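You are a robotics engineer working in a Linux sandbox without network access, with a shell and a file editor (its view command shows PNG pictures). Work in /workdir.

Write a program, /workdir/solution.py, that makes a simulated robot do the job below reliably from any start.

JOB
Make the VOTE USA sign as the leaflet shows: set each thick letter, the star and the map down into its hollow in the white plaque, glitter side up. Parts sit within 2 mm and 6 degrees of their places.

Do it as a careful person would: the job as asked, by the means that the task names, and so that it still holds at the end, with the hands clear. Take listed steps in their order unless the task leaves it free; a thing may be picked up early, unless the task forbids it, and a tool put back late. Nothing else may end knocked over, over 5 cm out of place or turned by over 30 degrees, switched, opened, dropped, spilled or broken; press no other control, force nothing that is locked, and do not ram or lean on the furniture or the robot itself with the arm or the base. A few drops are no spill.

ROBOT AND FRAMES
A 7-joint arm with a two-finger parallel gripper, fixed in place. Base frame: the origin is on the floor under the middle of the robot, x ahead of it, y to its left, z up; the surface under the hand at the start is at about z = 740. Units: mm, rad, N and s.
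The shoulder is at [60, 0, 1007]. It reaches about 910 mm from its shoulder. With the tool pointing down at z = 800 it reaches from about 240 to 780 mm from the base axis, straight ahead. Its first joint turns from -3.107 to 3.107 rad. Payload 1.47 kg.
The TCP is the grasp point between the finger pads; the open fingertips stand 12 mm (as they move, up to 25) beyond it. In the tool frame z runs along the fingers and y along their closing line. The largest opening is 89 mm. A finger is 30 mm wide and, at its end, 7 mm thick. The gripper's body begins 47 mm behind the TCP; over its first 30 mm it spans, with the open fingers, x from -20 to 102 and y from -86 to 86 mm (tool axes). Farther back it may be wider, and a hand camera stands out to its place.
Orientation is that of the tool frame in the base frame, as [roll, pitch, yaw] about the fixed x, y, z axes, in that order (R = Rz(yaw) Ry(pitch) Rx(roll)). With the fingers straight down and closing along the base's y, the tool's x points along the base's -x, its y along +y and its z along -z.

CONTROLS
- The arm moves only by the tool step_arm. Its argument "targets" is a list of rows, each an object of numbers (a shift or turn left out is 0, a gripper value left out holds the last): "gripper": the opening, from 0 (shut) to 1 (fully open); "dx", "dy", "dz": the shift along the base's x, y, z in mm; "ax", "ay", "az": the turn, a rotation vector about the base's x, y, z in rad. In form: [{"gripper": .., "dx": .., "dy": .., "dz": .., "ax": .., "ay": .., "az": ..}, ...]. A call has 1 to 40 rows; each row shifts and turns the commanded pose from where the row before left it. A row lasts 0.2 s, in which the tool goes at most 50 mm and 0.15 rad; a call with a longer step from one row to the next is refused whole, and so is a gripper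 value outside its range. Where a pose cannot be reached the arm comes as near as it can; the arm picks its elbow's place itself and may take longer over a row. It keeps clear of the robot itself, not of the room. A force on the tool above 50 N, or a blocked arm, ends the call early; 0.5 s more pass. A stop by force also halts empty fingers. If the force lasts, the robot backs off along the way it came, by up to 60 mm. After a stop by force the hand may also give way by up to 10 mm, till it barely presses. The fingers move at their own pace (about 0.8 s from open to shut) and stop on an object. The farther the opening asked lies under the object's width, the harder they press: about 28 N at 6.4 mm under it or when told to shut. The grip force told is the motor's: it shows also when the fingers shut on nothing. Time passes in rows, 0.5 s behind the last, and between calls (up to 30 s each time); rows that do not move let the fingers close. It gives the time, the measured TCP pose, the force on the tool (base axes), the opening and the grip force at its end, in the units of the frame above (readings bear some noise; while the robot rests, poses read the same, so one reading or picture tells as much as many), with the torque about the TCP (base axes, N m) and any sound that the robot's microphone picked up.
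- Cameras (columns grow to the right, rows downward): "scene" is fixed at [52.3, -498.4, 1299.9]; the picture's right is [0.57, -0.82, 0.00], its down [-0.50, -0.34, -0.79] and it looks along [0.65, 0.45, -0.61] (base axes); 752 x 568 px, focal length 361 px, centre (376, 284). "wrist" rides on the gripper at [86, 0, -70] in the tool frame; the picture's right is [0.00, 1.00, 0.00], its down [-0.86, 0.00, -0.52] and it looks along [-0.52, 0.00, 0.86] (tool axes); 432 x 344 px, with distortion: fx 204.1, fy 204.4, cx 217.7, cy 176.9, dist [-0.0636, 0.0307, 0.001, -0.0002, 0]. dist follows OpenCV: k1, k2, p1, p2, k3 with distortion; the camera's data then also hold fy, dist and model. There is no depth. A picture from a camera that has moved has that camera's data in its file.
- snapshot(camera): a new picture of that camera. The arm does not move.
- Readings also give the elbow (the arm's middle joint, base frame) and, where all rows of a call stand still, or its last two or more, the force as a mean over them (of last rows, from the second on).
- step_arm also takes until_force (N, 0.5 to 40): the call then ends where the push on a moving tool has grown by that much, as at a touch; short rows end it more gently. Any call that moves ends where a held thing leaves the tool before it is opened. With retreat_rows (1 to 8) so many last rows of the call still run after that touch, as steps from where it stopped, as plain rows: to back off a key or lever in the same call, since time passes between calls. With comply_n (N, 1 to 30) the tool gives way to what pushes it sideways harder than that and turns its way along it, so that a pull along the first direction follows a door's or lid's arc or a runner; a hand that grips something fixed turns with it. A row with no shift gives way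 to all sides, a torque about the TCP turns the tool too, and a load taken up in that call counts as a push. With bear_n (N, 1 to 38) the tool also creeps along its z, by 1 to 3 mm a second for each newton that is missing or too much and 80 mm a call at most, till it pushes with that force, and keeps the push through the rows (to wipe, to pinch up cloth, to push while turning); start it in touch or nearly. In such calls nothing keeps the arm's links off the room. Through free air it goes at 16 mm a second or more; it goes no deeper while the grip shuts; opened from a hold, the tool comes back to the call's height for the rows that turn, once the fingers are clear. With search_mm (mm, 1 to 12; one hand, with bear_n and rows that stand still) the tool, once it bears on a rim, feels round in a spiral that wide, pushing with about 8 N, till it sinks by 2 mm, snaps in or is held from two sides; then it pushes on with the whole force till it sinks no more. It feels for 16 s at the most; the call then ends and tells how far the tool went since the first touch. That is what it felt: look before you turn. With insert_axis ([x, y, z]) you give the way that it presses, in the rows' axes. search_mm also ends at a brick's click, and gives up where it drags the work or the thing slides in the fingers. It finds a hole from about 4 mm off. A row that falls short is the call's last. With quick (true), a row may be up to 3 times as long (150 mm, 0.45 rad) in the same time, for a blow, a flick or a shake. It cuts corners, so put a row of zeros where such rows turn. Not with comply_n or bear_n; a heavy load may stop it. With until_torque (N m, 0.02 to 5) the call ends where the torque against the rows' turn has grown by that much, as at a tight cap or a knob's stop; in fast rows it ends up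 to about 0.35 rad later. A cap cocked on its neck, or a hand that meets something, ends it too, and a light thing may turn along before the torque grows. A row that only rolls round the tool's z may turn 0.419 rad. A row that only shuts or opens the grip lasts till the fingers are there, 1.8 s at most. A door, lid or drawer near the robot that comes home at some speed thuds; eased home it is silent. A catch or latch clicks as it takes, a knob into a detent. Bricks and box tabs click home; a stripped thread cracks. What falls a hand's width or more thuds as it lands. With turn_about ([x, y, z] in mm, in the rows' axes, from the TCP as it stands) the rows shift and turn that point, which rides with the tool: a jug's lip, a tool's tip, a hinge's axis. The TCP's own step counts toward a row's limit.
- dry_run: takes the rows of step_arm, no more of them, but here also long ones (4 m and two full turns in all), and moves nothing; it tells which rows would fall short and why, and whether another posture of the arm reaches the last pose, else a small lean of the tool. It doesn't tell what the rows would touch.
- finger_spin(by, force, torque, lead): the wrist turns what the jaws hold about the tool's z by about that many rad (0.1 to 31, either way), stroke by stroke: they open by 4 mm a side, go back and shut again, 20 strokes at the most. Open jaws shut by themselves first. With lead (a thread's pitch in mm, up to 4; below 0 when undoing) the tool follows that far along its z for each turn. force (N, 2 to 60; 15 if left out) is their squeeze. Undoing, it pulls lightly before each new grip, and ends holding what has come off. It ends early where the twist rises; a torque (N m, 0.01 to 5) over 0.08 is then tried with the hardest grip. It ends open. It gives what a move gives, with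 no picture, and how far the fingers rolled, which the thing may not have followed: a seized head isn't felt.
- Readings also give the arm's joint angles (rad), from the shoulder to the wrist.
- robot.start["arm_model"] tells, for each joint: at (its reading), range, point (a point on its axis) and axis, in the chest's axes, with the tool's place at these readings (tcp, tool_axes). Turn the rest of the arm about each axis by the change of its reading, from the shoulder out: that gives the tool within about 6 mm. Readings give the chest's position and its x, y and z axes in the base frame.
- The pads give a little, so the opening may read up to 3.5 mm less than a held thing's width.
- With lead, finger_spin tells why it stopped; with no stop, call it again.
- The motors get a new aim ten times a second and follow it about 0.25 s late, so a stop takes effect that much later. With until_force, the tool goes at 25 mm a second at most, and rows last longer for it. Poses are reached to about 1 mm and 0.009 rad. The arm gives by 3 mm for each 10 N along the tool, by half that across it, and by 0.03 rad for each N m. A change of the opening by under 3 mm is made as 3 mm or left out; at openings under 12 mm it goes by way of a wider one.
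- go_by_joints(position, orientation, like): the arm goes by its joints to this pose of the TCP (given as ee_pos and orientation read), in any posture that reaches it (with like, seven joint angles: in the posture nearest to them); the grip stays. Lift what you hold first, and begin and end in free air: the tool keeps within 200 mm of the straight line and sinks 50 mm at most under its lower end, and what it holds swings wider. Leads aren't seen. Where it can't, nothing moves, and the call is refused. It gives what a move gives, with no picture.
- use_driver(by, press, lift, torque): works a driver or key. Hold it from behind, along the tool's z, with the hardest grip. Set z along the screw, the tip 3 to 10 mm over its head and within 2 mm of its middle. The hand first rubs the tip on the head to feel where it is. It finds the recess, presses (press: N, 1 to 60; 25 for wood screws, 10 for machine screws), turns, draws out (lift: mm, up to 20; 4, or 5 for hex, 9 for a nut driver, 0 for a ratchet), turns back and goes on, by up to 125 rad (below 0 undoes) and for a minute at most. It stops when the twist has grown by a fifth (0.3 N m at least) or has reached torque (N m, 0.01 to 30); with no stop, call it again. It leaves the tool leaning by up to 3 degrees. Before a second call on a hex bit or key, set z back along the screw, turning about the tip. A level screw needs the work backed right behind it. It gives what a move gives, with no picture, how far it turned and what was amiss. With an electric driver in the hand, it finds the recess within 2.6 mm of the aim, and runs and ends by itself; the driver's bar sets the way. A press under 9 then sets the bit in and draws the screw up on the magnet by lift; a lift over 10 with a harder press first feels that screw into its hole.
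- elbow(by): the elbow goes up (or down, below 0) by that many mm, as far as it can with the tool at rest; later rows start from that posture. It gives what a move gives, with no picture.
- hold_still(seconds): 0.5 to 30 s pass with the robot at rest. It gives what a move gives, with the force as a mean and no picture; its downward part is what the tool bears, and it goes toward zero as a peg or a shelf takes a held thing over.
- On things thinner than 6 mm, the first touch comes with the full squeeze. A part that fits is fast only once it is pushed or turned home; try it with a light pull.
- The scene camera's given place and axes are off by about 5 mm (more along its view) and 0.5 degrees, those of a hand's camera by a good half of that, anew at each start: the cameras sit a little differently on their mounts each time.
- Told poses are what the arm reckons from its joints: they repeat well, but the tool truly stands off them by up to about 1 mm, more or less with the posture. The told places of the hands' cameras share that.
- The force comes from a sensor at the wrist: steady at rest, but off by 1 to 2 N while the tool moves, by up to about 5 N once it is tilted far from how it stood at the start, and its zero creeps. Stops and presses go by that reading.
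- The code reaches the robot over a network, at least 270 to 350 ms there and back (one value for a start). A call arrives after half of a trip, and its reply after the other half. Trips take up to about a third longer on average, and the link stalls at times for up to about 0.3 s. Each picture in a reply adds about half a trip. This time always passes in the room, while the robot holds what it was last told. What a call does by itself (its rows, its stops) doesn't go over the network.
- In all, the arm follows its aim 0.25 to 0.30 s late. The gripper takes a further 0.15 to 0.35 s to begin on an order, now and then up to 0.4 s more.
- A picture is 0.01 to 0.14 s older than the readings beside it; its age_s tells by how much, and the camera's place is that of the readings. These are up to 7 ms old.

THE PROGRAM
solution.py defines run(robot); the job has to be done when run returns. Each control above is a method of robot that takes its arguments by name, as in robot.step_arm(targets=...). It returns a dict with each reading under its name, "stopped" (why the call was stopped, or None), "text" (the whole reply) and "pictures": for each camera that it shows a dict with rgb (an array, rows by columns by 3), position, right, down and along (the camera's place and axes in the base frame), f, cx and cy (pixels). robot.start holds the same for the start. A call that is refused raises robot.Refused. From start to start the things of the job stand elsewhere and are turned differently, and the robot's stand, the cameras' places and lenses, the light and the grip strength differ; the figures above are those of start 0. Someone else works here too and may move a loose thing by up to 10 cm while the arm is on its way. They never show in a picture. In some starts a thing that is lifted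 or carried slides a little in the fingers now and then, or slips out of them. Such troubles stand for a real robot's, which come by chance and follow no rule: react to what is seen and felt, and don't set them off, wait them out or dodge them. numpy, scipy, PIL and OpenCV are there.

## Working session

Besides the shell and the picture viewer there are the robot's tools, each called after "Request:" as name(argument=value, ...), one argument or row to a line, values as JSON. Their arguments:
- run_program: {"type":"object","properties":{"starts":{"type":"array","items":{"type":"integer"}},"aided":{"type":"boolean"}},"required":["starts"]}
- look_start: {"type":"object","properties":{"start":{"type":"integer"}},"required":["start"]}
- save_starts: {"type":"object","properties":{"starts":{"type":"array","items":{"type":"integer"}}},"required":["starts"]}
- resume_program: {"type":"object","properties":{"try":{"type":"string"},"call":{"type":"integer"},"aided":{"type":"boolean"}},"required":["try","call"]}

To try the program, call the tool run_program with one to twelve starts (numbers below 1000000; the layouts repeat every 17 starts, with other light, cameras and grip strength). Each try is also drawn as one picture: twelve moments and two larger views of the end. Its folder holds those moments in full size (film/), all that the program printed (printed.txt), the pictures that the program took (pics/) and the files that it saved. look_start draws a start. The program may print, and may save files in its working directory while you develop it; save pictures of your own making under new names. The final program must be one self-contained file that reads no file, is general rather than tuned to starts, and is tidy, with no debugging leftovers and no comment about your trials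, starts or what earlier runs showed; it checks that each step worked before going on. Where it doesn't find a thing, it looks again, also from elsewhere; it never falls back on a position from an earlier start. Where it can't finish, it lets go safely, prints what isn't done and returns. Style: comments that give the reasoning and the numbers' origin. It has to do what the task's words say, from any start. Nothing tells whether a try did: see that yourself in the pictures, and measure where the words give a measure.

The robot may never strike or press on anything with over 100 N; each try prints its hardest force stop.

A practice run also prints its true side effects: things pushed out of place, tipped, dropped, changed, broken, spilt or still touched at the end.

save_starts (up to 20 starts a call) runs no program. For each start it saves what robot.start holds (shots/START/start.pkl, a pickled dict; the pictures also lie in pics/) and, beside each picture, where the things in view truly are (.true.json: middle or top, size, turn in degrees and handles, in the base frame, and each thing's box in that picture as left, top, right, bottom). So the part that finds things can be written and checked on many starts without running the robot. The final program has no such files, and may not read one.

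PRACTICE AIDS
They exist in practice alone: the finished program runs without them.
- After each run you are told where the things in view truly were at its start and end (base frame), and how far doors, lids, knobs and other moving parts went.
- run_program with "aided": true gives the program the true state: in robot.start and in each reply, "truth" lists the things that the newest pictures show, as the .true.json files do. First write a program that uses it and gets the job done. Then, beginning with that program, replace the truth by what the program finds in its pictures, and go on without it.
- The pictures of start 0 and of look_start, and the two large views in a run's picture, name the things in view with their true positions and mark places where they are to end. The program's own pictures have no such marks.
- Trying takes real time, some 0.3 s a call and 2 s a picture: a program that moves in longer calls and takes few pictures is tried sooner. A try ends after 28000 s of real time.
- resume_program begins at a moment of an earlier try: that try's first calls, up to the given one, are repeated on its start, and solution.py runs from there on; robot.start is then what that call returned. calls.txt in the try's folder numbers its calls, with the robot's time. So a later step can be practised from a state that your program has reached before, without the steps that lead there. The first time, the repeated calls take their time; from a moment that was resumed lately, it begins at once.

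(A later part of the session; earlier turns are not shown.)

Request:
run_program(
  starts=[712,713,714,715,716,717,718,719,720,721,722,723],
)

```text
start 712: the program ran to its end; ended at 722 s after 428 calls; force stops 0; side effects: none; picture: runs/055_start712/film.png
truly, at the start (base frame, mm): sign plaque middle [497.0, 342.0, 749.0], turned -43.0 degrees; thick v letter middle [804.0, 70.0, 748.0], turned 99.0 degrees; thick o letter middle [650.0, 40.0, 748.0], turned -9.0 degrees; thick t letter middle [696.0, 211.0, 748.0], turned -59.0 degrees; thick e letter middle [469.0, 159.0, 748.0], turned 29.0 degrees; thick u letter middle [709.0, 0.0, 748.0], turned -130.0 degrees; thick s letter middle [606.0, 171.0, 748.0], turned -35.0 degrees; thick a letter middle [552.0, 102.0, 748.0], turned -145.0 degrees; thick red star middle [727.0, 106.0, 748.0], turned -85.0 degrees; thick glitter map inlay middle [866.0, 129.0, 748.0], turned 44.0 degrees
truly, at the end (base frame, mm): sign plaque middle [497.0, 342.0, 749.0], turned -43.0 degrees; thick v letter middle [447.0, 433.0, 760.0], turned -44.0 degrees; thick o letter middle [485.0, 398.0, 760.0], turned 160.0 degrees; thick t letter middle [521.0, 365.0, 760.0], turned -43.0 degrees; thick e letter middle [552.0, 336.0, 760.0], turned -43.0 degrees; thick u letter middle [406.0, 384.0, 760.0], turned -43.0 degrees; thick s letter middle [437.0, 355.0, 760.0], turned -43.0 degrees; thick a letter middle [473.0, 321.0, 760.0], turned -43.0 degrees; thick red star middle [590.0, 302.0, 760.0], turned -43.0 degrees; thick glitter map inlay middle [532.0, 268.0, 760.0], turned -43.0 degrees; sign leaflet middle [725.0, 404.0, 873.0], turned -44.0 degrees; thumb nut middle [212.0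, 481.0, 746.0], turned -45.0 degrees; clamp frame middle [258.0, 597.0, 757.0], turned -43.0 degrees; frame rest middle [258.0, 597.0, 746.0], turned -45.0 degrees; thumb nut middle [156.0, 508.0, 746.0], turned -45.0 degrees; thumb nut middle [130.0, 564.0, 746.0], turned -45.0 degrees
All nine parts sit in their hollows.

start 713: the program ran to its end; ended at 734 s after 421 calls; force stops 0; side effects: none; picture: runs/055_start713/film.png
truly, at the start (base frame, mm): sign plaque middle [349.0, 386.0, 749.0], turned -64.0 degrees; thick v letter middle [546.0, 72.0, 748.0], turned 118.0 degrees; thick o letter middle [687.0, 182.0, 748.0], turned 112.0 degrees; thick t letter middle [425.0, 167.0, 748.0], turned -95.0 degrees; thick e letter middle [750.0, 281.0, 748.0], turned -57.0 degrees; thick u letter middle [466.0, 114.0, 748.0], turned 178.0 degrees; thick s letter middle [575.0, 217.0, 748.0], turned 26.0 degrees; thick a letter middle [634.0, 137.0, 748.0], turned 144.0 degrees; thick red star middle [517.0, 7.0, 748.0], turned 124.0 degrees; thick glitter map inlay middle [481.0, 238.0, 748.0], turned 56.0 degrees; door middle [192.0, -475.0, 999.0], turned to 0.0 degrees (shut 0.0, open 100.0)
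truly, at the end (base frame, mm): sign plaque middle [349.0, 386.0, 749.0], turned -64.0 degrees; thick v letter middle [335.0, 489.0, 760.0], turned -64.0 degrees; thick o letter middle [357.0, 443.0, 760.0], turned -103.0 degrees; thick t letter middle [379.0, 398.0, 760.0], turned -64.0 degrees; thick e letter middle [398.0, 361.0, 760.0], turned -64.0 degrees; thick u letter middle [277.0, 458.0, 760.0], turned -64.0 degrees; thick s letter middle [297.0, 420.0, 760.0], turned 116.0 degrees; thick a letter middle [319.0, 376.0, 760.0], turned -64.0 degrees; thick red star middle [420.0, 315.0, 760.0], turned -63.0 degrees; thick glitter map inlay middle [354.0, 304.0, 760.0], turned -64.0 degrees; sign leaflet middle [570.0, 479.0, 873.0], turned -45.0 degrees; thumb nut middle [70.0, 552.0, 746.0], turned -45.0 degrees; clamp frame middle [117.0, 668.0, 757.0], turned -43.0 degrees; frame rest middle [117.0, 668.0, 746.0], turned -45.0 degrees; thumb nut middle [15.0, 579.0, 746.0], turned -45.0 degrees; thumb nut middle [-12.0, 634.0, 746.0], turned -45.0 degrees
truly, parts that move: door turns from 0 (shut) to 100 (open) degrees: 0 at the start, 0 to 0 on the way, 0 at the end
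All nine parts sit in their hollows.

start 714: the program ran to its end; ended at 707 s after 397 calls; force stops 0; side effects: none; picture: runs/055_start714/film.png
truly, at the start (base frame, mm): sign plaque middle [398.0, 309.0, 749.0], turned -52.0 degrees; thick v letter middle [659.0, -3.0, 748.0], turned -31.0 degrees; thick o letter middle [530.0, 152.0, 748.0], turned 130.0 degrees; thick t letter middle [591.0, 190.0, 748.0], turned 27.0 degrees; thick e letter middle [551.0, -65.0, 748.0], turned -162.0 degrees; thick u letter middle [783.0, 148.0, 748.0], turned -157.0 degrees; thick s letter middle [668.0, 120.0, 748.0], turned -48.0 degrees; thick a letter middle [376.0, 149.0, 748.0], turned 105.0 degrees; thick red star middle [443.0, 60.0, 748.0], turned 103.0 degrees; thick glitter map inlay middle [566.0, 54.0, 748.0], turned -50.0 degrees; sign leaflet middle [602.0, 382.0, 873.0], turned -45.0 degrees
truly, at the end (base frame, mm): sign plaque middle [398.0, 309.0, 749.0], turned -52.0 degrees; thick v letter middle [363.0, 407.0, 760.0], turned -53.0 degrees; thick o letter middle [395.0, 367.0, 760.0], turned -132.0 degrees; thick t letter middle [424.0, 328.0, 760.0], turned -53.0 degrees; thick e letter middle [451.0, 294.0, 760.0], turned -52.0 degrees; thick u letter middle [314.0, 366.0, 760.0], turned -52.0 degrees; thick s letter middle [340.0, 331.0, 760.0], turned -53.0 degrees; thick a letter middle [370.0, 293.0, 760.0], turned -52.0 degrees; thick red star middle [482.0, 252.0, 760.0], turned -124.0 degrees; thick glitter map inlay middle [419.0, 230.0, 760.0], turned -52.0 degrees; sign leaflet middle [602.0, 382.0, 873.0], turned -45.0 degrees; thumb nut middle [105.0, 446.0, 746.0], turned -45.0 degrees; clamp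 frame middle [152.0, 562.0, 757.0], turned -43.0 degrees; frame rest middle [152.0, 562.0, 746.0], turned -45.0 degrees; thumb nut middle [50.0, 473.0, 746.0], turned -45.0 degrees; thumb nut middle [23.0, 528.0, 746.0], turned -45.0 degrees
All nine parts sit in their hollows.

start 715: the program ran to its end; ended at 745 s after 432 calls; force stops 0; side effects: none; picture: runs/055_start715/film.png
truly, at the start (base frame, mm): sign plaque middle [480.0, 309.0, 749.0], turned -47.0 degrees; thick v letter middle [547.0, 81.0, 748.0], turned 54.0 degrees; thick o letter middle [657.0, -28.0, 748.0], turned -129.0 degrees; thick t letter middle [872.0, 191.0, 748.0], turned 52.0 degrees; thick e letter middle [411.0, 125.0, 748.0], turned 26.0 degrees; thick u letter middle [646.0, -104.0, 748.0], turned 44.0 degrees; thick s letter middle [731.0, 15.0, 748.0], turned -61.0 degrees; thick a letter middle [482.0, 138.0, 748.0], turned 146.0 degrees; thick red star middle [796.0, 140.0, 748.0], turned 85.0 degrees; thick glitter map inlay middle [650.0, 150.0, 748.0], turned -25.0 degrees; thumb nut middle [176.0, 446.0, 746.0], turned -45.0 degrees; clamp frame middle [223.0, 562.0, 757.0], turned -43.0 degrees; frame rest middle [223.0, 562.0, 746.0], turned -45.0 degrees; thumb nut middle [121.0, 473.0, 746.0], turned -45.0 degrees; sign leaflet middle [672.0, 382.0, 873.0], turned -45.0 degrees
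truly, at the end (base frame, mm): sign plaque middle [480.0, 309.0, 749.0], turned -47.0 degrees; thick v letter middle [436.0, 403.0, 760.0], turned -47.0 degrees; thick o letter middle [472.0, 365.0, 760.0], turned -56.0 degrees; thick t letter middle [505.0, 330.0, 760.0], turned -46.0 degrees; thick e letter middle [534.0, 300.0, 760.0], turned -46.0 degrees; thick u letter middle [391.0, 357.0, 760.0], turned -47.0 degrees; thick s letter middle [421.0, 326.0, 760.0], turned -47.0 degrees; thick a letter middle [454.0, 291.0, 760.0], turned -47.0 degrees; thick red star middle [567.0, 259.0, 760.0], turned 170.0 degrees; thick glitter map inlay middle [510.0, 232.0, 760.0], turned -47.0 degrees; sign leaflet middle [672.0, 382.0, 873.0], turned -45.0 degrees; thumb nut middle [176.0, 446.0, 746.0], turned -45.0 degrees; clamp frame middle [223.0, 562.0, 757.0], turned -43.0 degrees; frame rest middle [223.0, 562.0, 746.0], turned -45.0 degrees; thumb nut middle [121.0, 473.0, 746.0], turned -45.0 degrees; thumb nut middle [94.0, 528.0, 746.0], turned -45.0 degrees
All nine parts sit in their hollows.

start 716: the program ran to its end; ended at 757 s after 440 calls; force stops 0; side effects: none; picture: runs/055_start716/film.png
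truly, at the start (base frame, mm): sign plaque middle [338.0, 474.0, 749.0], turned 117.0 degrees; thick v letter middle [818.0, 245.0, 748.0], turned -177.0 degrees; thick o letter middle [582.0, 44.0, 748.0], turned -161.0 degrees; thick t letter middle [747.0, 132.0, 748.0], turned -59.0 degrees; thick e letter middle [678.0, 100.0, 748.0], turned -44.0 degrees; thick u letter middle [466.0, 143.0, 748.0], turned 19.0 degrees; thick s letter middle [534.0, 288.0, 748.0], turned -17.0 degrees; thick a letter middle [396.0, 269.0, 748.0], turned 25.0 degrees; thick red star middle [660.0, 195.0, 748.0], turned 165.0 degrees; thick glitter map inlay middle [586.0, 146.0, 748.0], turned -46.0 degrees
truly, at the end (base frame, mm): sign plaque middle [338.0, 474.0, 749.0], turned 117.0 degrees; thick v letter middle [354.0, 373.0, 760.0], turned 117.0 degrees; thick o letter middle [331.0, 418.0, 760.0], turned 46.0 degrees; thick t letter middle [309.0, 462.0, 760.0], turned 117.0 degrees; thick e letter middle [289.0, 499.0, 760.0], turned 117.0 degrees; thick u letter middle [410.0, 404.0, 760.0], turned 117.0 degrees; thick s letter middle [391.0, 442.0, 760.0], turned 117.0 degrees; thick a letter middle [368.0, 486.0, 760.0], turned 117.0 degrees; thick red star middle [266.0, 547.0, 760.0], turned 45.0 degrees; thick glitter map inlay middle [332.0, 557.0, 760.0], turned 117.0 degrees; sign leaflet middle [629.0, 499.0, 873.0], turned -45.0 degrees; thumb nut middle [141.0, 552.0, 746.0], turned -45.0 degrees; clamp frame middle [188.0, 668.0, 757.0], turned -43.0 degrees; frame rest middle [188.0, 668.0, 746.0], turned -45.0 degrees; thumb nut middle [86.0, 579.0, 746.0], turned -45.0 degrees; thumb nut middle [59.0, 634.0, 746.0], turned -45.0 degrees
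All nine parts sit in their hollows.

start 717: the program ran to its end; ended at 1053 s after 608 calls; force stops 0; side effects: none; picture: runs/055_start717/film.png
truly, at the start (base frame, mm): sign plaque middle [327.0, 485.0, 749.0], turned -49.0 degrees; thick v letter middle [679.0, 193.0, 748.0], turned -15.0 degrees; thick o letter middle [506.0, 266.0, 748.0], turned -40.0 degrees; thick t letter middle [260.0, 381.0, 748.0], turned -168.0 degrees; thick e letter middle [552.0, 123.0, 748.0], turned 128.0 degrees; thick u letter middle [549.0, 326.0, 748.0], turned 12.0 degrees; thick s letter middle [459.0, 350.0, 748.0], turned 9.0 degrees; thick a letter middle [416.0, 256.0, 748.0], turned 3.0 degrees; thick red star middle [788.0, 315.0, 748.0], turned -167.0 degrees; thick glitter map inlay middle [572.0, 214.0, 748.0], turned -53.0 degrees; sign leaflet middle [604.0, 518.0, 873.0], turned -47.0 degrees
truly, at the end (base frame, mm): sign plaque middle [327.0, 485.0, 749.0], turned -49.0 degrees; thick v letter middle [288.0, 580.0, 760.0], turned -49.0 degrees; thick o letter middle [321.0, 541.0, 760.0], turned -60.0 degrees; thick t letter middle [353.0, 504.0, 760.0], turned -49.0 degrees; thick e letter middle [380.0, 472.0, 760.0], turned -50.0 degrees; thick u letter middle [241.0, 537.0, 760.0], turned -49.0 degrees; thick s letter middle [269.0, 504.0, 760.0], turned 131.0 degrees; thick a letter middle [300.0, 467.0, 760.0], turned -50.0 degrees; thick red star middle [411.0, 434.0, 760.0], turned 23.0 degrees; thick glitter map inlay middle [353.0, 406.0, 760.0], turned -49.0 degrees; sign leaflet middle [604.0, 518.0, 873.0], turned -47.0 degrees; thumb nut middle [70.0, 623.0, 746.0], turned -45.0 degrees; clamp frame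 middle [117.0, 739.0, 757.0], turned -43.0 degrees
All nine parts sit in their hollows.

start 718: the program ran to its end; ended at 776 s after 447 calls; force stops 0; side effects: none; picture: runs/055_start718/film.png
truly, at the start (base frame, mm): sign plaque middle [294.0, 409.0, 749.0], turned -45.0 degrees; thick v letter middle [652.0, 171.0, 748.0], turned -132.0 degrees; thick o letter middle [364.0, 129.0, 748.0], turned -69.0 degrees; thick t letter middle [404.0, 227.0, 748.0], turned 68.0 degrees; thick e letter middle [503.0, 67.0, 748.0], turned -146.0 degrees; thick u letter middle [537.0, 233.0, 748.0], turned -34.0 degrees; thick s letter middle [169.0, 339.0, 748.0], turned -62.0 degrees; thick a letter middle [282.0, 230.0, 748.0], turned -19.0 degrees; thick red star middle [727.0, 290.0, 748.0], turned 73.0 degrees; thick glitter map inlay middle [497.0, 162.0, 748.0], turned -40.0 degrees; sign leaflet middle [432.0, 531.0, 873.0], turned -46.0 degrees; thumb nut middle [-1.0, 552.0, 746.0], turned -45.0 degrees; clamp frame middle [46.0, 668.0, 757.0], turned -43.0 degrees; frame rest middle [46.0, 668.0, 746.0], turned -45.0 degrees; thumb nut middle [-56.0, 579.0, 746.0], turned -45.0 degrees; thumb nut middle [-83.0, 634.0, 746.0], turned -45.0 degrees
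truly, at the end (base frame, mm): sign plaque middle [294.0, 409.0, 749.0], turned -45.0 degrees; thick v letter middle [247.0, 501.0, 760.0], turned -45.0 degrees; thick o letter middle [284.0, 465.0, 760.0], turned 156.0 degrees; thick t letter middle [318.0, 431.0, 760.0], turned -45.0 degrees; thick e letter middle [348.0, 400.0, 760.0], turned -45.0 degrees; thick u letter middle [204.0, 453.0, 760.0], turned -45.0 degrees; thick s letter middle [234.0, 424.0, 760.0], turned -45.0 degrees; thick a letter middle [269.0, 389.0, 760.0], turned -45.0 degrees; thick red star middle [385.0, 363.0, 760.0], turned -117.0 degrees; thick glitter map inlay middle [325.0, 332.0, 760.0], turned -45.0 degrees; sign leaflet middle [432.0, 531.0, 873.0], turned -46.0 degrees; thumb nut middle [-1.0, 552.0, 746.0], turned -45.0 degrees; clamp frame middle [46.0, 668.0, 757.0], turned -43.0 degrees; frame rest middle [46.0, 668.0, 746.0], turned -45.0 degrees; thumb nut middle [-56.0, 579.0, 746.0], turned -45.0 degrees; thumb nut middle [-83.0, 634.0, 746.0], turned -45.0 degrees
All nine parts sit in their hollows.

start 719: the program ran to its end; ended at 858 s after 509 calls; force stops 0; side effects: none; picture: runs/055_start719/film.png
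truly, at the start (base frame, mm): sign plaque middle [178.0, 378.0, 749.0], turned -53.0 degrees; thick v letter middle [553.0, 123.0, 748.0], turned -68.0 degrees; thick o letter middle [470.0, 169.0, 748.0], turned -128.0 degrees; thick t letter middle [659.0, 260.0, 748.0], turned -70.0 degrees; thick e letter middle [680.0, 343.0, 748.0], turned -150.0 degrees; thick u letter middle [386.0, 326.0, 748.0], turned 37.0 degrees; thick s letter middle [641.0, 176.0, 748.0], turned -139.0 degrees; thick a letter middle [431.0, 284.0, 748.0], turned -132.0 degrees; thick red star middle [443.0, 81.0, 748.0], turned -117.0 degrees; thick glitter map inlay middle [386.0, 199.0, 748.0], turned -40.0 degrees; sign leaflet middle [447.0, 509.0, 873.0], turned -44.0 degrees; thumb nut middle [-1.0, 552.0, 746.0], turned -45.0 degrees; clamp frame middle [46.0, 668.0, 757.0], turned -43.0 degrees; frame rest middle [46.0, 668.0, 746.0], turned -45.0 degrees
truly, at the end (base frame, mm): sign plaque middle [178.0, 378.0, 749.0], turned -53.0 degrees; thick v letter middle [145.0, 476.0, 760.0], turned -53.0 degrees; thick o letter middle [175.0, 435.0, 760.0], turned -151.0 degrees; thick t letter middle [205.0, 396.0, 760.0], turned -53.0 degrees; thick e letter middle [230.0, 363.0, 760.0], turned -53.0 degrees; thick u letter middle [94.0, 435.0, 760.0], turned -53.0 degrees; thick s letter middle [121.0, 401.0, 760.0], turned 127.0 degrees; thick a letter middle [151.0, 362.0, 760.0], turned -53.0 degrees; thick red star middle [262.0, 322.0, 760.0], turned -53.0 degrees; thick glitter map inlay middle [199.0, 298.0, 760.0], turned -53.0 degrees; thumb nut middle [-1.0, 552.0, 746.0], turned -45.0 degrees; thumb nut middle [-56.0, 579.0, 746.0], turned -45.0 degrees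; clamp frame middle [46.0, 668.0, 757.0], turned -43.0 degrees; frame rest middle [46.0, 668.0, 746.0], turned -45.0 degrees; sign leaflet middle [447.0, 509.0, 873.0], turned -44.0 degrees; thumb nut middle [-83.0, 634.0, 746.0], turned -45.0 degrees
All nine parts sit in their hollows.

start 720: the program ran to its end; ended at 313 s after 185 calls; force stops 0; side effects: none; picture: runs/055_start720/film.png
truly, at the start (base frame, mm): sign plaque middle [413.0, 354.0, 749.0], turned 37.0 degrees; thick v letter middle [534.0, 233.0, 748.0], turned -107.0 degrees; thick o letter middle [728.0, 18.0, 748.0], turned -73.0 degrees; thick t letter middle [615.0, 166.0, 748.0], turned -148.0 degrees; thick e letter middle [589.0, 87.0, 748.0], turned 10.0 degrees; thick u letter middle [596.0, 272.0, 748.0], turned 161.0 degrees; thick s letter middle [839.0, 165.0, 748.0], turned 125.0 degrees; thick a letter middle [464.0, 153.0, 748.0], turned 164.0 degrees; thick red star middle [769.0, 143.0, 748.0], turned -50.0 degrees; thick glitter map inlay middle [686.0, 127.0, 748.0], turned -56.0 degrees
truly, at the end (base frame, mm): sign plaque middle [413.0, 354.0, 749.0], turned 37.0 degrees; thick v letter middle [534.0, 233.0, 748.0], turned -107.0 degrees; thick o letter middle [728.0, 18.0, 748.0], turned -73.0 degrees; thick t letter middle [615.0, 166.0, 748.0], turned -148.0 degrees; thick e letter middle [589.0, 87.0, 748.0], turned 10.0 degrees; thick u letter middle [596.0, 272.0, 748.0], turned 161.0 degrees; thick a letter middle [464.0, 153.0, 748.0], turned 164.0 degrees; thick red star middle [769.0, 143.0, 748.0], turned -50.0 degrees; thick glitter map inlay middle [686.0, 127.0, 748.0], turned -56.0 degrees; sign leaflet middle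 [708.0, 418.0, 873.0], turned -45.0 degrees; thumb nut middle [212.0, 481.0, 746.0], turned -45.0 degrees; clamp frame middle [258.0, 597.0, 757.0], turned -43.0 degrees; frame rest middle [258.0, 597.0, 746.0], turned -45.0 degrees; thumb nut middle [156.0, 508.0, 746.0], turned -45.0 degrees
Stopped: GiveUp('the camera could not be calibrated')
Not in the plaque: V, O, T, E, U, S, A, star, map

start 721: the program ran to its end; ended at 724 s after 409 calls; force stops 0; side effects: none; picture: runs/055_start721/film.png
truly, at the start (base frame, mm): sign plaque middle [387.0, 344.0, 749.0], turned -45.0 degrees; thick v letter middle [630.0, -45.0, 748.0], turned 49.0 degrees; thick o letter middle [500.0, 5.0, 748.0], turned -70.0 degrees; thick t letter middle [615.0, 141.0, 748.0], turned 34.0 degrees; thick e letter middle [563.0, -71.0, 748.0], turned -70.0 degrees; thick u letter middle [804.0, 148.0, 748.0], turned 6.0 degrees; thick s letter middle [376.0, 132.0, 748.0], turned -25.0 degrees; thick a letter middle [525.0, 203.0, 748.0], turned -36.0 degrees; thick red star middle [656.0, 16.0, 748.0], turned 136.0 degrees; thick glitter map inlay middle [569.0, 60.0, 748.0], turned -53.0 degrees; door middle [228.0, -581.0, 999.0], turned to 0.0 degrees (shut 0.0, open 100.0)
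truly, at the end (base frame, mm): sign plaque middle [387.0, 344.0, 749.0], turned -45.0 degrees; thick v letter middle [341.0, 435.0, 760.0], turned -44.0 degrees; thick o letter middle [377.0, 400.0, 760.0], turned 35.0 degrees; thick t letter middle [411.0, 365.0, 760.0], turned -45.0 degrees; thick e letter middle [441.0, 335.0, 760.0], turned -44.0 degrees; thick u letter middle [296.0, 389.0, 760.0], turned -45.0 degrees; thick s letter middle [327.0, 358.0, 760.0], turned -46.0 degrees; thick a letter middle [361.0, 324.0, 760.0], turned -45.0 degrees; thick red star middle [477.0, 299.0, 760.0], turned -45.0 degrees; thick glitter map inlay middle [418.0, 267.0, 760.0], turned -45.0 degrees; sign leaflet middle [602.0, 382.0, 873.0], turned -45.0 degrees; thumb nut middle [105.0, 446.0, 746.0], turned -45.0 degrees; clamp frame middle [152.0, 562.0, 757.0], turned -43.0 degrees; frame rest middle [152.0, 562.0, 746.0], turned -45.0 degrees; thumb nut middle [50.0, 473.0, 746.0], turned -45.0 degrees; thumb nut middle [23.0, 528.0, 746.0], turned -45.0 degrees
truly, parts that move: door turns from 0 (shut) to 100 (open) degrees: 0 at the start, 0 to 0 on the way, 0 at the end
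All nine parts sit in their hollows.

start 722: the program ran to its end; ended at 742 s after 438 calls; force stops 0; side effects: none; picture: runs/055_start722/film.png
truly, at the start (base frame, mm): sign plaque middle [302.0, 364.0, 749.0], turned 141.0 degrees; thick v letter middle [649.0, 25.0, 748.0], turned 74.0 degrees; thick o letter middle [515.0, 171.0, 748.0], turned -22.0 degrees; thick t letter middle [722.0, 91.0, 748.0], turned 131.0 degrees; thick e letter middle [580.0, -37.0, 748.0], turned -41.0 degrees; thick u letter middle [653.0, 157.0, 748.0], turned 20.0 degrees; thick s letter middle [481.0, 29.0, 748.0], turned -109.0 degrees; thick a letter middle [272.0, 184.0, 748.0], turned -163.0 degrees; thick red star middle [402.0, 189.0, 748.0], turned 82.0 degrees; thick glitter map inlay middle [568.0, 72.0, 748.0], turned -138.0 degrees
truly, at the end (base frame, mm): sign plaque middle [302.0, 364.0, 749.0], turned 141.0 degrees; thick v letter middle [358.0, 277.0, 760.0], turned 140.0 degrees; thick o letter middle [318.0, 309.0, 760.0], turned -151.0 degrees; thick t letter middle [280.0, 341.0, 760.0], turned 141.0 degrees; thick e letter middle [248.0, 367.0, 760.0], turned 141.0 degrees; thick u letter middle [397.0, 328.0, 760.0], turned 140.0 degrees; thick s letter middle [363.0, 355.0, 760.0], turned 140.0 degrees; thick a letter middle [325.0, 386.0, 760.0], turned 140.0 degrees; thick red star middle [211.0, 402.0, 760.0], turned -75.0 degrees; thick glitter map inlay middle [263.0, 437.0, 760.0], turned 141.0 degrees; sign leaflet middle [551.0, 411.0, 873.0], turned -45.0 degrees; thumb nut middle [105.0, 446.0, 746.0], turned -45.0 degrees; clamp frame middle [152.0, 562.0, 757.0], turned -43.0 degrees; frame rest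 middle [152.0, 562.0, 746.0], turned -45.0 degrees
All nine parts sit in their hollows.

start 723: the program ran to its end; ended at 838 s after 489 calls; force stops 0; side effects: none; picture: runs/055_start723/film.png
truly, at the start (base frame, mm): sign plaque middle [463.0, 365.0, 749.0], turned -31.0 degrees; thick v letter middle [787.0, 33.0, 748.0], turned 108.0 degrees; thick o letter middle [643.0, 12.0, 748.0], turned -6.0 degrees; thick t letter middle [866.0, 123.0, 748.0], turned 27.0 degrees; thick e letter middle [575.0, 64.0, 748.0], turned -122.0 degrees; thick u letter middle [660.0, 217.0, 748.0], turned 142.0 degrees; thick s letter middle [470.0, 163.0, 748.0], turned 120.0 degrees; thick a letter middle [633.0, 149.0, 748.0], turned -101.0 degrees; thick red star middle [716.0, 91.0, 748.0], turned -129.0 degrees; thick glitter map inlay middle [757.0, 163.0, 748.0], turned -49.0 degrees; thumb nut middle [212.0, 481.0, 746.0], turned -45.0 degrees; clamp frame middle [258.0, 597.0, 757.0], turned -43.0 degrees; frame rest middle [258.0, 597.0, 746.0], turned -45.0 degrees; thumb nut middle [156.0, 508.0, 746.0], turned -45.0 degrees; thumb nut middle [130.0, 564.0, 746.0], turned -45.0 degrees; thumb nut middle [74.0, 590.0, 746.0], turned -45.0 degrees
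truly, at the end (base frame, mm): sign plaque middle [463.0, 365.0, 749.0], turned -31.0 degrees; thick v letter middle [396.0, 443.0, 760.0], turned -31.0 degrees; thick o letter middle [439.0, 417.0, 760.0], turned -7.0 degrees; thick t letter middle [481.0, 391.0, 760.0], turned -31.0 degrees; thick e letter middle [517.0, 370.0, 760.0], turned -31.0 degrees; thick u letter middle [364.0, 387.0, 760.0], turned -31.0 degrees; thick s letter middle [401.0, 365.0, 760.0], turned 149.0 degrees; thick a letter middle [443.0, 340.0, 760.0], turned -31.0 degrees; thick red star middle [561.0, 344.0, 760.0], turned -31.0 degrees; thick glitter map inlay middle [511.0, 298.0, 760.0], turned -31.0 degrees; sign leaflet middle [731.0, 395.0, 873.0], turned -44.0 degrees; thumb nut middle [212.0, 481.0, 746.0], turned -45.0 degrees; clamp frame middle [258.0, 597.0, 757.0], turned -43.0 degrees; frame rest middle [258.0, 597.0, 746.0], turned -45.0 degrees; thumb nut middle [156.0, 508.0, 746.0], turned -45.0 degrees; thumb nut middle [130.0, 564.0, 746.0], turned -45.0 degrees
All nine parts sit in their hollows.
```

```bash
cd /workdir && ls runs/055_start720 runs/055_start720/pics | head -120 && cat runs/055_start720/printed.txt && head -60 runs/055_start720/calls.txt | cut -c1-200 && ls dev dev/src && cat dev/build.sh
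```

```text
runs/055_start720:
calls.txt
film
film.png
pics
printed.txt
solution.py

runs/055_start720/pics:
000_scene.json
000_scene.png
000_wrist.json
000_wrist.png
001_wrist.json
001_wrist.png
017_wrist.json
017_wrist.png
020_wrist.json
020_wrist.png
024_wrist.json
024_wrist.png
028_wrist.json
028_wrist.png
031_wrist.json
031_wrist.png
035_wrist.json
035_wrist.png
039_wrist.json
039_wrist.png
041_wrist.json
041_wrist.png
044_wrist.json
044_wrist.png
047_wrist.json
047_wrist.png
065_wrist.json
065_wrist.png
068_wrist.json
068_wrist.png
071_wrist.json
071_wrist.png
077_wrist.json
077_wrist.png
079_wrist.json
079_wrist.png
084_wrist.json
084_wrist.png
088_wrist.json
088_wrist.png
091_wrist.json
091_wrist.png
095_wrist.json
095_wrist.png
099_wrist.json
099_wrist.png
102_wrist.json
102_wrist.png
110_wrist.json
110_wrist.png
112_wrist.json
112_wrist.png
114_wrist.json
114_wrist.png
117_wrist.json
117_wrist.png
135_wrist.json
135_wrist.png
137_wrist.json
137_wrist.png
143_wrist.json
143_wrist.png
148_wrist.json
148_wrist.png
151_wrist.json
151_wrist.png
155_wrist.json
155_wrist.png
159_wrist.json
159_wrist.png
162_wrist.json
162_wrist.png
165_wrist.json
165_wrist.png
169_wrist.json
169_wrist.png
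172_wrist.json
172_wrist.png
179_wrist.json
179_wrist.png
181_wrist.json
181_wrist.png
183_wrist.json
183_wrist.png
186_wrist.json
186_wrist.png
202_wrist.json
202_wrist.png
205_wrist.json
205_wrist.png
210_wrist.json
210_wrist.png
216_wrist.json
216_wrist.png
218_wrist.json
218_wrist.png
221_wrist.json
221_wrist.png
Stopped: GiveUp('the camera could not be calibrated')
Not in the plaque: V, O, T, E, U, S, A, star, map
1 0.2 s snapshot
2 3.8 s step_arm
3 6.9 s step_arm
4 8.3 s elbow
5 10.3 s step_arm
6 12.3 s step_arm
7 14.3 s step_arm
8 16.4 s step_arm
9 17.8 s go_by_joints
10 20.3 s step_arm
11 22.7 s step_arm
12 25.1 s step_arm
13 25.4 s snapshot
14 27.4 s step_arm
15 29.2 s step_arm
16 29.5 s snapshot
17 31.4 s step_arm
18 33.3 s step_arm
19 33.5 s snapshot
20 35.5 s step_arm
21 37.3 s step_arm
22 37.6 s snapshot
23 39.6 s step_arm
24 41.4 s step_arm
25 41.7 s snapshot
26 43.7 s step_arm
27 45.5 s step_arm
28 45.8 s snapshot
29 49.7 s step_arm
30 52.0 s step_arm
31 52.3 s snapshot
32 54.7 s step_arm
33 55.0 s snapshot
34 58.5 s step_arm
35 58.8 s snapshot
36 60.9 s step_arm
37 61.2 s snapshot
38 66.1 s step_arm
39 69.3 s step_arm
40 70.7 s step_arm
41 73.4 s step_arm
42 74.4 s step_arm
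43 75.9 s step_arm
44 77.5 s step_arm
45 79.3 s step_arm
46 81.6 s step_arm
47 83.8 s step_arm
48 86.0 s step_arm
49 88.2 s step_arm
50 90.4 s step_arm
51 90.7 s snapshot
52 92.7 s step_arm
53 93.0 s snapshot
54 95.3 s step_arm
55 97.6 s step_arm
56 97.9 s snapshot
57 100.3 s step_arm
58 102.5 s step_arm
59 103.6 s elbow
60 103.9 s snapshot
dev:
a.png
av.pkl
b.png
build.sh
c.png
cal.pkl
data.py
drops.py
droptest.py
droptest2.py
droptest3.py
e1.py
e2.py
e3.py
e4.py
e5.py
ed.py
explib.py
fallen.pkl
g1.py
hand.py
kin.py
lf.py
lib.py
mock.py
mock2.py
p6.py
pale.py
paletest.py
paletest2.py
parts1.py
parts2.py
plq.pkl
plq0.py
plq1.py
plq2.pkl
plq2.py
pushtest.py
r303.py
r39.sh
room.pkl
rooms.pkl
s.pkl
sE.pkl
sc0.png
sc1.png
sc2.png
src
starttest.py
sum.sh
t1.py
t10.py
t11.py
t12.py
t13.py
t14.py
t15.py
t16.py
t17.py
t18.py
t19.py
t1b.py
t2.py
t20.py
t21.py
t22.py
t23.py
t24.py
t25.py
t26.py
t27.py
t28.py
t29.py
t3.py
t30.py
t31.py
t32.py
t33.py
t34.py
t35.py
t36.py
t37.py
t38.py
t39.py
t4.py
t40.py
t41.py
t42.py
t43.py
t44.py
t45.py
t46.py
t47.py
t48.py
t49.py
t5.py
t50.py
t51.py
t52.py
t53.py
t54.py
t55.py
t56.py
t57.py
t6.py
t7.py
t8.py
t9.py
touch.pkl
util.py
ws.png

dev/src:
00_head.py
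10_kit.py
20_view.py
30_plaque.py
40_room.py
50_parts.py
55_fallen.py
60_plan.py
70_arm.py
80_job.py
99_debug.py
cd /workdir/dev; if [ "$1" = final ]; then cat src/[0-8]*.py > ../solution.py; else cat src/*.py > ../solution.py; fi; python3 -m py_compile ../solution.py
```

View /workdir/runs/055_start720/film.png

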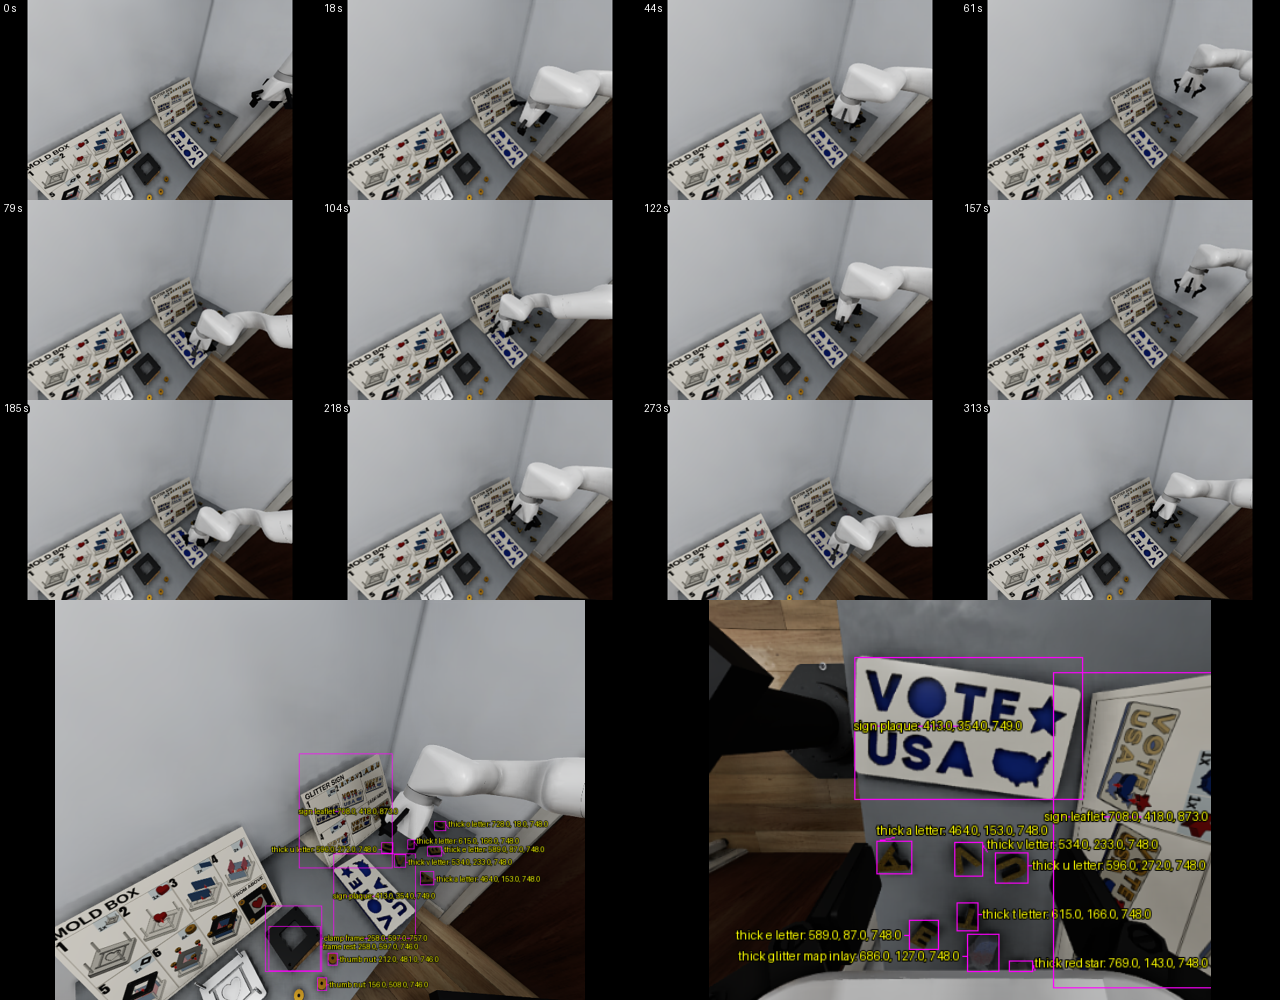

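```bash
cd /workdir/dev && cat src/30_plaque.py && cat src/20_view.py
```

```text
# ---------------------------------------------------------------- the plaque

WHITE_STEP = 0.1  # the least step that counts as an edge of something white


def spot_plaque(view, centre, half, top):
    """The plaque's rough pose within half of centre, and how well it matches."""
    grid = Grid(centre, half + PLAQUE.radius, 2.5, top)
    rises, _ = grid.rises(view, view.whiteness(), 3 * WHITE_STEP)
    return grid.peak(*grid.match(rises, PLAQUE, np.radians(np.arange(0, 360, 3))))


def plaque_edge(empty):
    """The rim and the hollows of these parts."""
    return Shape(PLAQUE_RIM, [part.hollow for part in empty]).edge(2.5)


def fit_plaque(views, pose, top, empty=PARTS, reaches=(6, 3, 2, 2)):
    """The plaque's exact pose and height, and the counts of fit_outline."""
    shots = [(view, view.light(), *plaque_edge(empty)) for view in views]
    x, counts = fit_outline(shots, draw_level, np.r_[pose, top], [50, 50, 1, 1], reaches, WHITE_STEP)
    return x[:3], x[3], counts.sum(0)


def calibrate(views, pose, top, mount, reaches):
    """Fit the plaque and the wrist camera's mount together.

    Views at different yaws tell the camera's offset from the tool's axis, tilted ones its height.
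    Gives the plaque's pose and height, the mount, and each view's share of matching edge.
    """
    shots = [(view, view.light(), *plaque_edge(PARTS)) for view in views]
    freedom = [100, 100, 1, 0.01] + [2] * 3 + [0.3] * 3
    x, counts = fit_outline(shots, draw_level, np.r_[pose, top, mount], freedom, reaches, WHITE_STEP)
    return x[:3], x[3], x[4:], counts[:, 1] / np.maximum(counts[:, 0], 1)


# ---------------------------------------------------------------- the hand's shape (tool frame)

FINGER_WIDTH = 30.0
FINGER_END = 7.0  # thickness of a finger's last 13 mm; above that it is twice as thick
FULL_OPENING = 88.9


def fingertip(opening):
    """How far the fingertips stand beyond the TCP: they swing on links 55 mm long."""
    sideways = 35.5 - (FULL_OPENING - opening) / 2
    return 12.0 + np.sqrt(55.0 ** 2 - sideways ** 2) - 42.0


def yaw_of(axes):
    """The direction in which the camera stands out from a tool with this rotation matrix."""
    return np.arctan2(axes[0, 1], -axes[1, 1])


def corners(xs, ys, zs):
    return np.array(list(itertools.product(xs, ys, zs)), float)


def finger_blocks(opening):
    """Convex blocks that cover both fingers and their links, as measured in pictures."""
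    inner, tip, half = opening / 2, fingertip(opening), FINGER_WIDTH / 2
    blocks = [corners((-half, half), (inner, inner + FINGER_END), (tip, tip - 38)),
              corners((-half, half), (inner, inner + 2 * FINGER_END), (tip - 12, tip - 45)),
              np.vstack([corners((-19, 19), (inner + 2, inner + 19), (tip - 38,)),
                         corners((-19, 19), (8, inner + 50), (-52,))])]
    return blocks + [block * [1, -1, 1] for block in blocks]


# ---------------------------------------------------------------- pictures


class View:
    """One picture and the camera that took it.

    mount corrects the told camera pose: a shift (mm) and a turn (in 1/200 rad, so that both act
    alike at working distance) in the camera's own axes. hand is the tool's position, rotation and
    opening, for blanking out the fingers.
    """

    def __init__(self, picture, mount=np.zeros(6), hand=None):
        self.rgb = np.asarray(picture["rgb"], np.float32)
        self.told = np.asarray(picture["position"], float)
        self.told_axes = np.array([picture["right"], picture["down"], picture["along"]], float).T
        self.focal = np.array([picture["f"], picture.get("fy", picture["f"])], float)
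        # The told centre counts from the picture's corner, array indices from a pixel's middle.
        self.centre = np.array([picture["cx"], picture["cy"]], float) - 0.5
        self.dist = picture.get("dist", np.zeros(5))
        self.hand = hand
        self.set_mount(mount)

    def pose(self, mount):
        return (self.told + self.told_axes @ mount[:3],
                self.told_axes @ Rotation.from_rotvec(mount[3:] / 200).as_matrix())

    def set_mount(self, mount):
        self.position, self.axes = self.pose(mount)
        blind = np.zeros(self.rgb.shape[:2], np.uint8)
        if self.hand:
            position, rotation, opening = self.hand
            for block in finger_blocks(opening):
                pixels = self.project(block @ rotation.T + position, limit=np.inf)
                cv2.fillConvexPoly(blind, cv2.convexHull(np.round(pixels).astype(np.int32)), 1)
            blind[-16:] = 1  # the gripper's body
            margin = 5 if mount.any() else 25  # before calibration the fingers' place is vague
            blind = cv2.dilate(blind, np.ones((margin, margin), np.uint8))
        self.clear = np.pad(1 - blind[2:-2, 2:-2], 2).astype(np.float32)

    def without(self, points):
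        """The same view, but blind where a convex thing with these corners stands."""
        view = copy.copy(self)
        hull = cv2.convexHull(np.round(self.project(points, limit=np.inf)).astype(np.int32))
        view.clear = cv2.fillConvexPoly(self.clear.copy(), hull, 0)
        return view

    def project(self, points, mount=None, limit=3.0):
        """Pixels of base-frame points; those behind or far beside the camera get -1000."""
        position, axes = (self.position, self.axes) if mount is None else self.pose(mount)
        q = (points - position) @ axes
        depth = np.maximum(q[..., 2], 1.0)
        x, y = q[..., 0] / depth, q[..., 1] / depth
        outside = (q[..., 2] < 1) | (x * x + y * y > limit)
        r2 = np.minimum(x * x + y * y, 3.0)
        k1, k2, p1, p2, k3 = self.dist
        gain = 1 + r2 * (k1 + r2 * (k2 + r2 * k3))
        bent = np.stack([x * gain + 2 * p1 * x * y + p2 * (r2 + 2 * x * x),
                         y * gain + 2 * p2 * x * y + p1 * (r2 + 2 * y * y)], -1)
        return np.where(outside[..., None], -1000.0, bent * self.focal + self.centre)

    def sees(self, pixels):
        return cv2.remap(self.clear, np.float32(pixels), None, cv2.INTER_NEAREST) > 0.5

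    def whiteness(self):
        """High on white only: hollows, parts and the table each lack at least one colour."""
        return np.log(self.rgb.min(axis=2) + 20)

    def light(self):
        """Linear red, 1 on white. The lens blurs linear light, so edges lie true only in that."""
        return (self.rgb[..., 0] / max(np.percentile(self.rgb[..., 0], 97), 1)) ** 2


def sample(image, pixels):
    return cv2.remap(image, np.float32(pixels), None, cv2.INTER_CUBIC,
                     borderMode=cv2.BORDER_REPLICATE)


def correlate(image, kernel):
    return cv2.filter2D(np.float32(image), -1, np.float32(kernel), borderType=cv2.BORDER_CONSTANT)


def best_yaws(yaws, scores_at):
    best, best_yaw = -np.inf, 0.0
    for yaw in yaws:
        scores = scores_at(yaw)
        best, best_yaw = np.maximum(best, scores), np.where(scores > best, yaw, best_yaw)
    return best, best_yaw


class Grid:
    """A square of base-frame points on which pictures are laid out as seen from above.
    It is level, or turned about its middle by the rotation vector lean."""

    def __init__(self, centre, half, res, z, lean=np.zeros(3)):
        steps = np.arange(-int(half / res), int(half / res) + 1) * res
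        flat = at_height(np.stack(np.meshgrid(steps, steps), -1), 0)
        self.points = flat @ Rotation.from_rotvec(lean).as_matrix().T + np.r_[centre[:2], z]
        self.xy, self.res, self.lean = self.points[..., :2], res, lean

    def rises(self, view, image, floor, blur=1.0):
        """Which way the image rises at each point, and where the view sees the grid at all.

        The vectors have length 1 on a clear edge and fade where the step is under floor, so that
        neither the light nor a glare decides how well a shape matches.
        """
        pixels = view.project(self.points)
        seen = ndimage.binary_erosion(view.sees(pixels), iterations=2)
        flat = cv2.GaussianBlur(sample(image, pixels), (0, 0), blur)
        slope = np.stack(np.gradient(flat)[::-1], -1) * (2.5 * blur)  # a sharp step's height
        size = np.sqrt(np.sum(slope ** 2, -1, keepdims=True) + floor ** 2)
        return slope / size * seen[..., None], seen

    def lines(self, views, floor):
        """The edges in the grid's plane, whichever side is lighter, as complex numbers of twice
        their angle. Such an edge falls on the same points in all views; others smear."""
        total, count = 0, 0.5
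        for view, colour in itertools.product(views, range(3)):
            rises, seen = self.rises(view, np.log(view.rgb[..., colour] + 20), floor)
            total, count = total + (rises @ [1, 1j]) ** 2, count + seen
        return total / count

    def match(self, rises, shape, yaws):
        """For each point, the best score up to 1 of a shape that is higher inside, and its yaw.

        The score is the mean rise across the outline. By the divergence theorem that equals a sum
        over the shape's area, which makes it a single correlation per yaw.
        """
        source = -np.gradient(rises[..., 0], axis=1) - np.gradient(rises[..., 1], axis=0)
        length = len(shape.edge(self.res)[0])
        return best_yaws(yaws, lambda yaw: correlate(source, shape.stencil(yaw, self.res) / length))

    def match_lines(self, lines, shape, yaws):
        """The same for a shape that is lighter or darker than what is round it, and plain inside."""
        def score(yaw):
            stencil = shape.stencil(yaw, self.res)
            slope = np.gradient(stencil, axis=1) + 1j * np.gradient(stencil, axis=0)
            outline = slope ** 2 / (abs(slope) + 1e-6) / abs(slope).sum()
            inside = cv2.erode(stencil, np.ones((3, 3)))
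            return (correlate(lines.real, outline.real) + correlate(lines.imag, outline.imag)
                    - 0.5 * correlate(abs(lines), inside / inside.sum()))

        return best_yaws(yaws, score)

    def peak(self, score, yaw):
        at = np.unravel_index(np.argmax(score), score.shape)
        return np.r_[self.xy[at], yaw[at]], float(score[at])


def find_steps(view, image, draw, points, normals, reach):
    """Look across an outline, up to reach pixels, for the steepest fall along its normals.

    draw turns outline points into pixels. Gives the pixels found, the normals in the picture,
    the height of each step, and which points could be seen.
    """
    at = draw(points)
    along = draw(points + 0.1 * normals[:, ::-1] * [1, -1]) - at
    across = along[:, ::-1] * [1, -1] / (np.linalg.norm(along, axis=1, keepdims=True) + 1e-9)
    across *= np.sign(np.sum(across * (draw(points + 0.1 * normals) - at), 1, keepdims=True))
    offsets = np.arange(-reach - 1, reach + 1.01, 0.25)
    pixels = at[:, None] + offsets[:, None] * across[:, None]
    profile = sample(image, pixels)
    fall = profile[:, :-8] - profile[:, 8:]  # over two pixels
    rows, k = np.arange(len(at)), np.argmax(fall, 1)
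    inner = np.clip(k, 1, fall.shape[1] - 2)
    before, top, after = (fall[rows, inner + i] for i in (-1, 0, 1))
    offset = offsets[inner + 4] + 0.125 * (before - after) / np.minimum(before - 2 * top + after, -1e-6)
    return at + offset[:, None] * across, across, top * (k == inner), view.sees(pixels).all(1)


def fit_outline(shots, draw, guess, freedom, reaches, floor):
    """Fit the parameters of draw(view, points, parameters) to the edges in several pictures.

    shots lists (view, image, points, normals). freedom tells how far each parameter may stray from
    the guess at the cost of one pixel's error; steps under floor are ignored. Gives the
    parameters and, for each shot, the number of points seen and of those that lie on an edge.
    """
    # One more parameter takes up the pixels by which blur and glow swell a bright thing.
    prior, stiffness = np.r_[guess, 0.0], 1 / np.r_[freedom, 0.3] ** 2
    x = prior.copy()
    for reach in reaches:
        marks = []
        for view, image, points, normals in shots:
            found, across, step, seen = find_steps(
                view, image, lambda p: draw(view, p, x[:-1]), points, normals, reach)
            good = seen & (step > floor)
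            marks.append((view, points[good], found[good], across[good], seen.sum()))

        def misses(y):
            return [np.sum((draw(view, points, y[:-1]) - found) * across, 1) + y[-1]
                    for view, points, found, across, _ in marks]

        miss = np.concatenate(misses(x))
        slopes = np.stack([np.concatenate(misses(x + 1e-3 * nudge)) - miss
                           for nudge in np.eye(len(x))], 1) / 1e-3
        change = np.zeros(len(x))
        for _ in range(6):  # Gauss-Newton with Cauchy weights, which let wrong edges fade
            weighted = slopes.T / (1 + ((miss + slopes @ change) * 5 / reach) ** 2)
            change = -np.linalg.solve(weighted @ slopes + np.diag(stiffness),
                                      weighted @ miss + stiffness * (x - prior))
        x = x + change
    counts = [(mark[4], np.sum(abs(miss) < 0.8)) for mark, miss in zip(marks, misses(x))]
    return x[:-1], np.array(counts)


def draw_level(view, points, x):
    """For a level outline with the parameters x, y, yaw, height and perhaps the camera's mount."""
    return view.project(at_height(placed(points, x), x[3]), x[4:] if len(x) > 4 else None)
```

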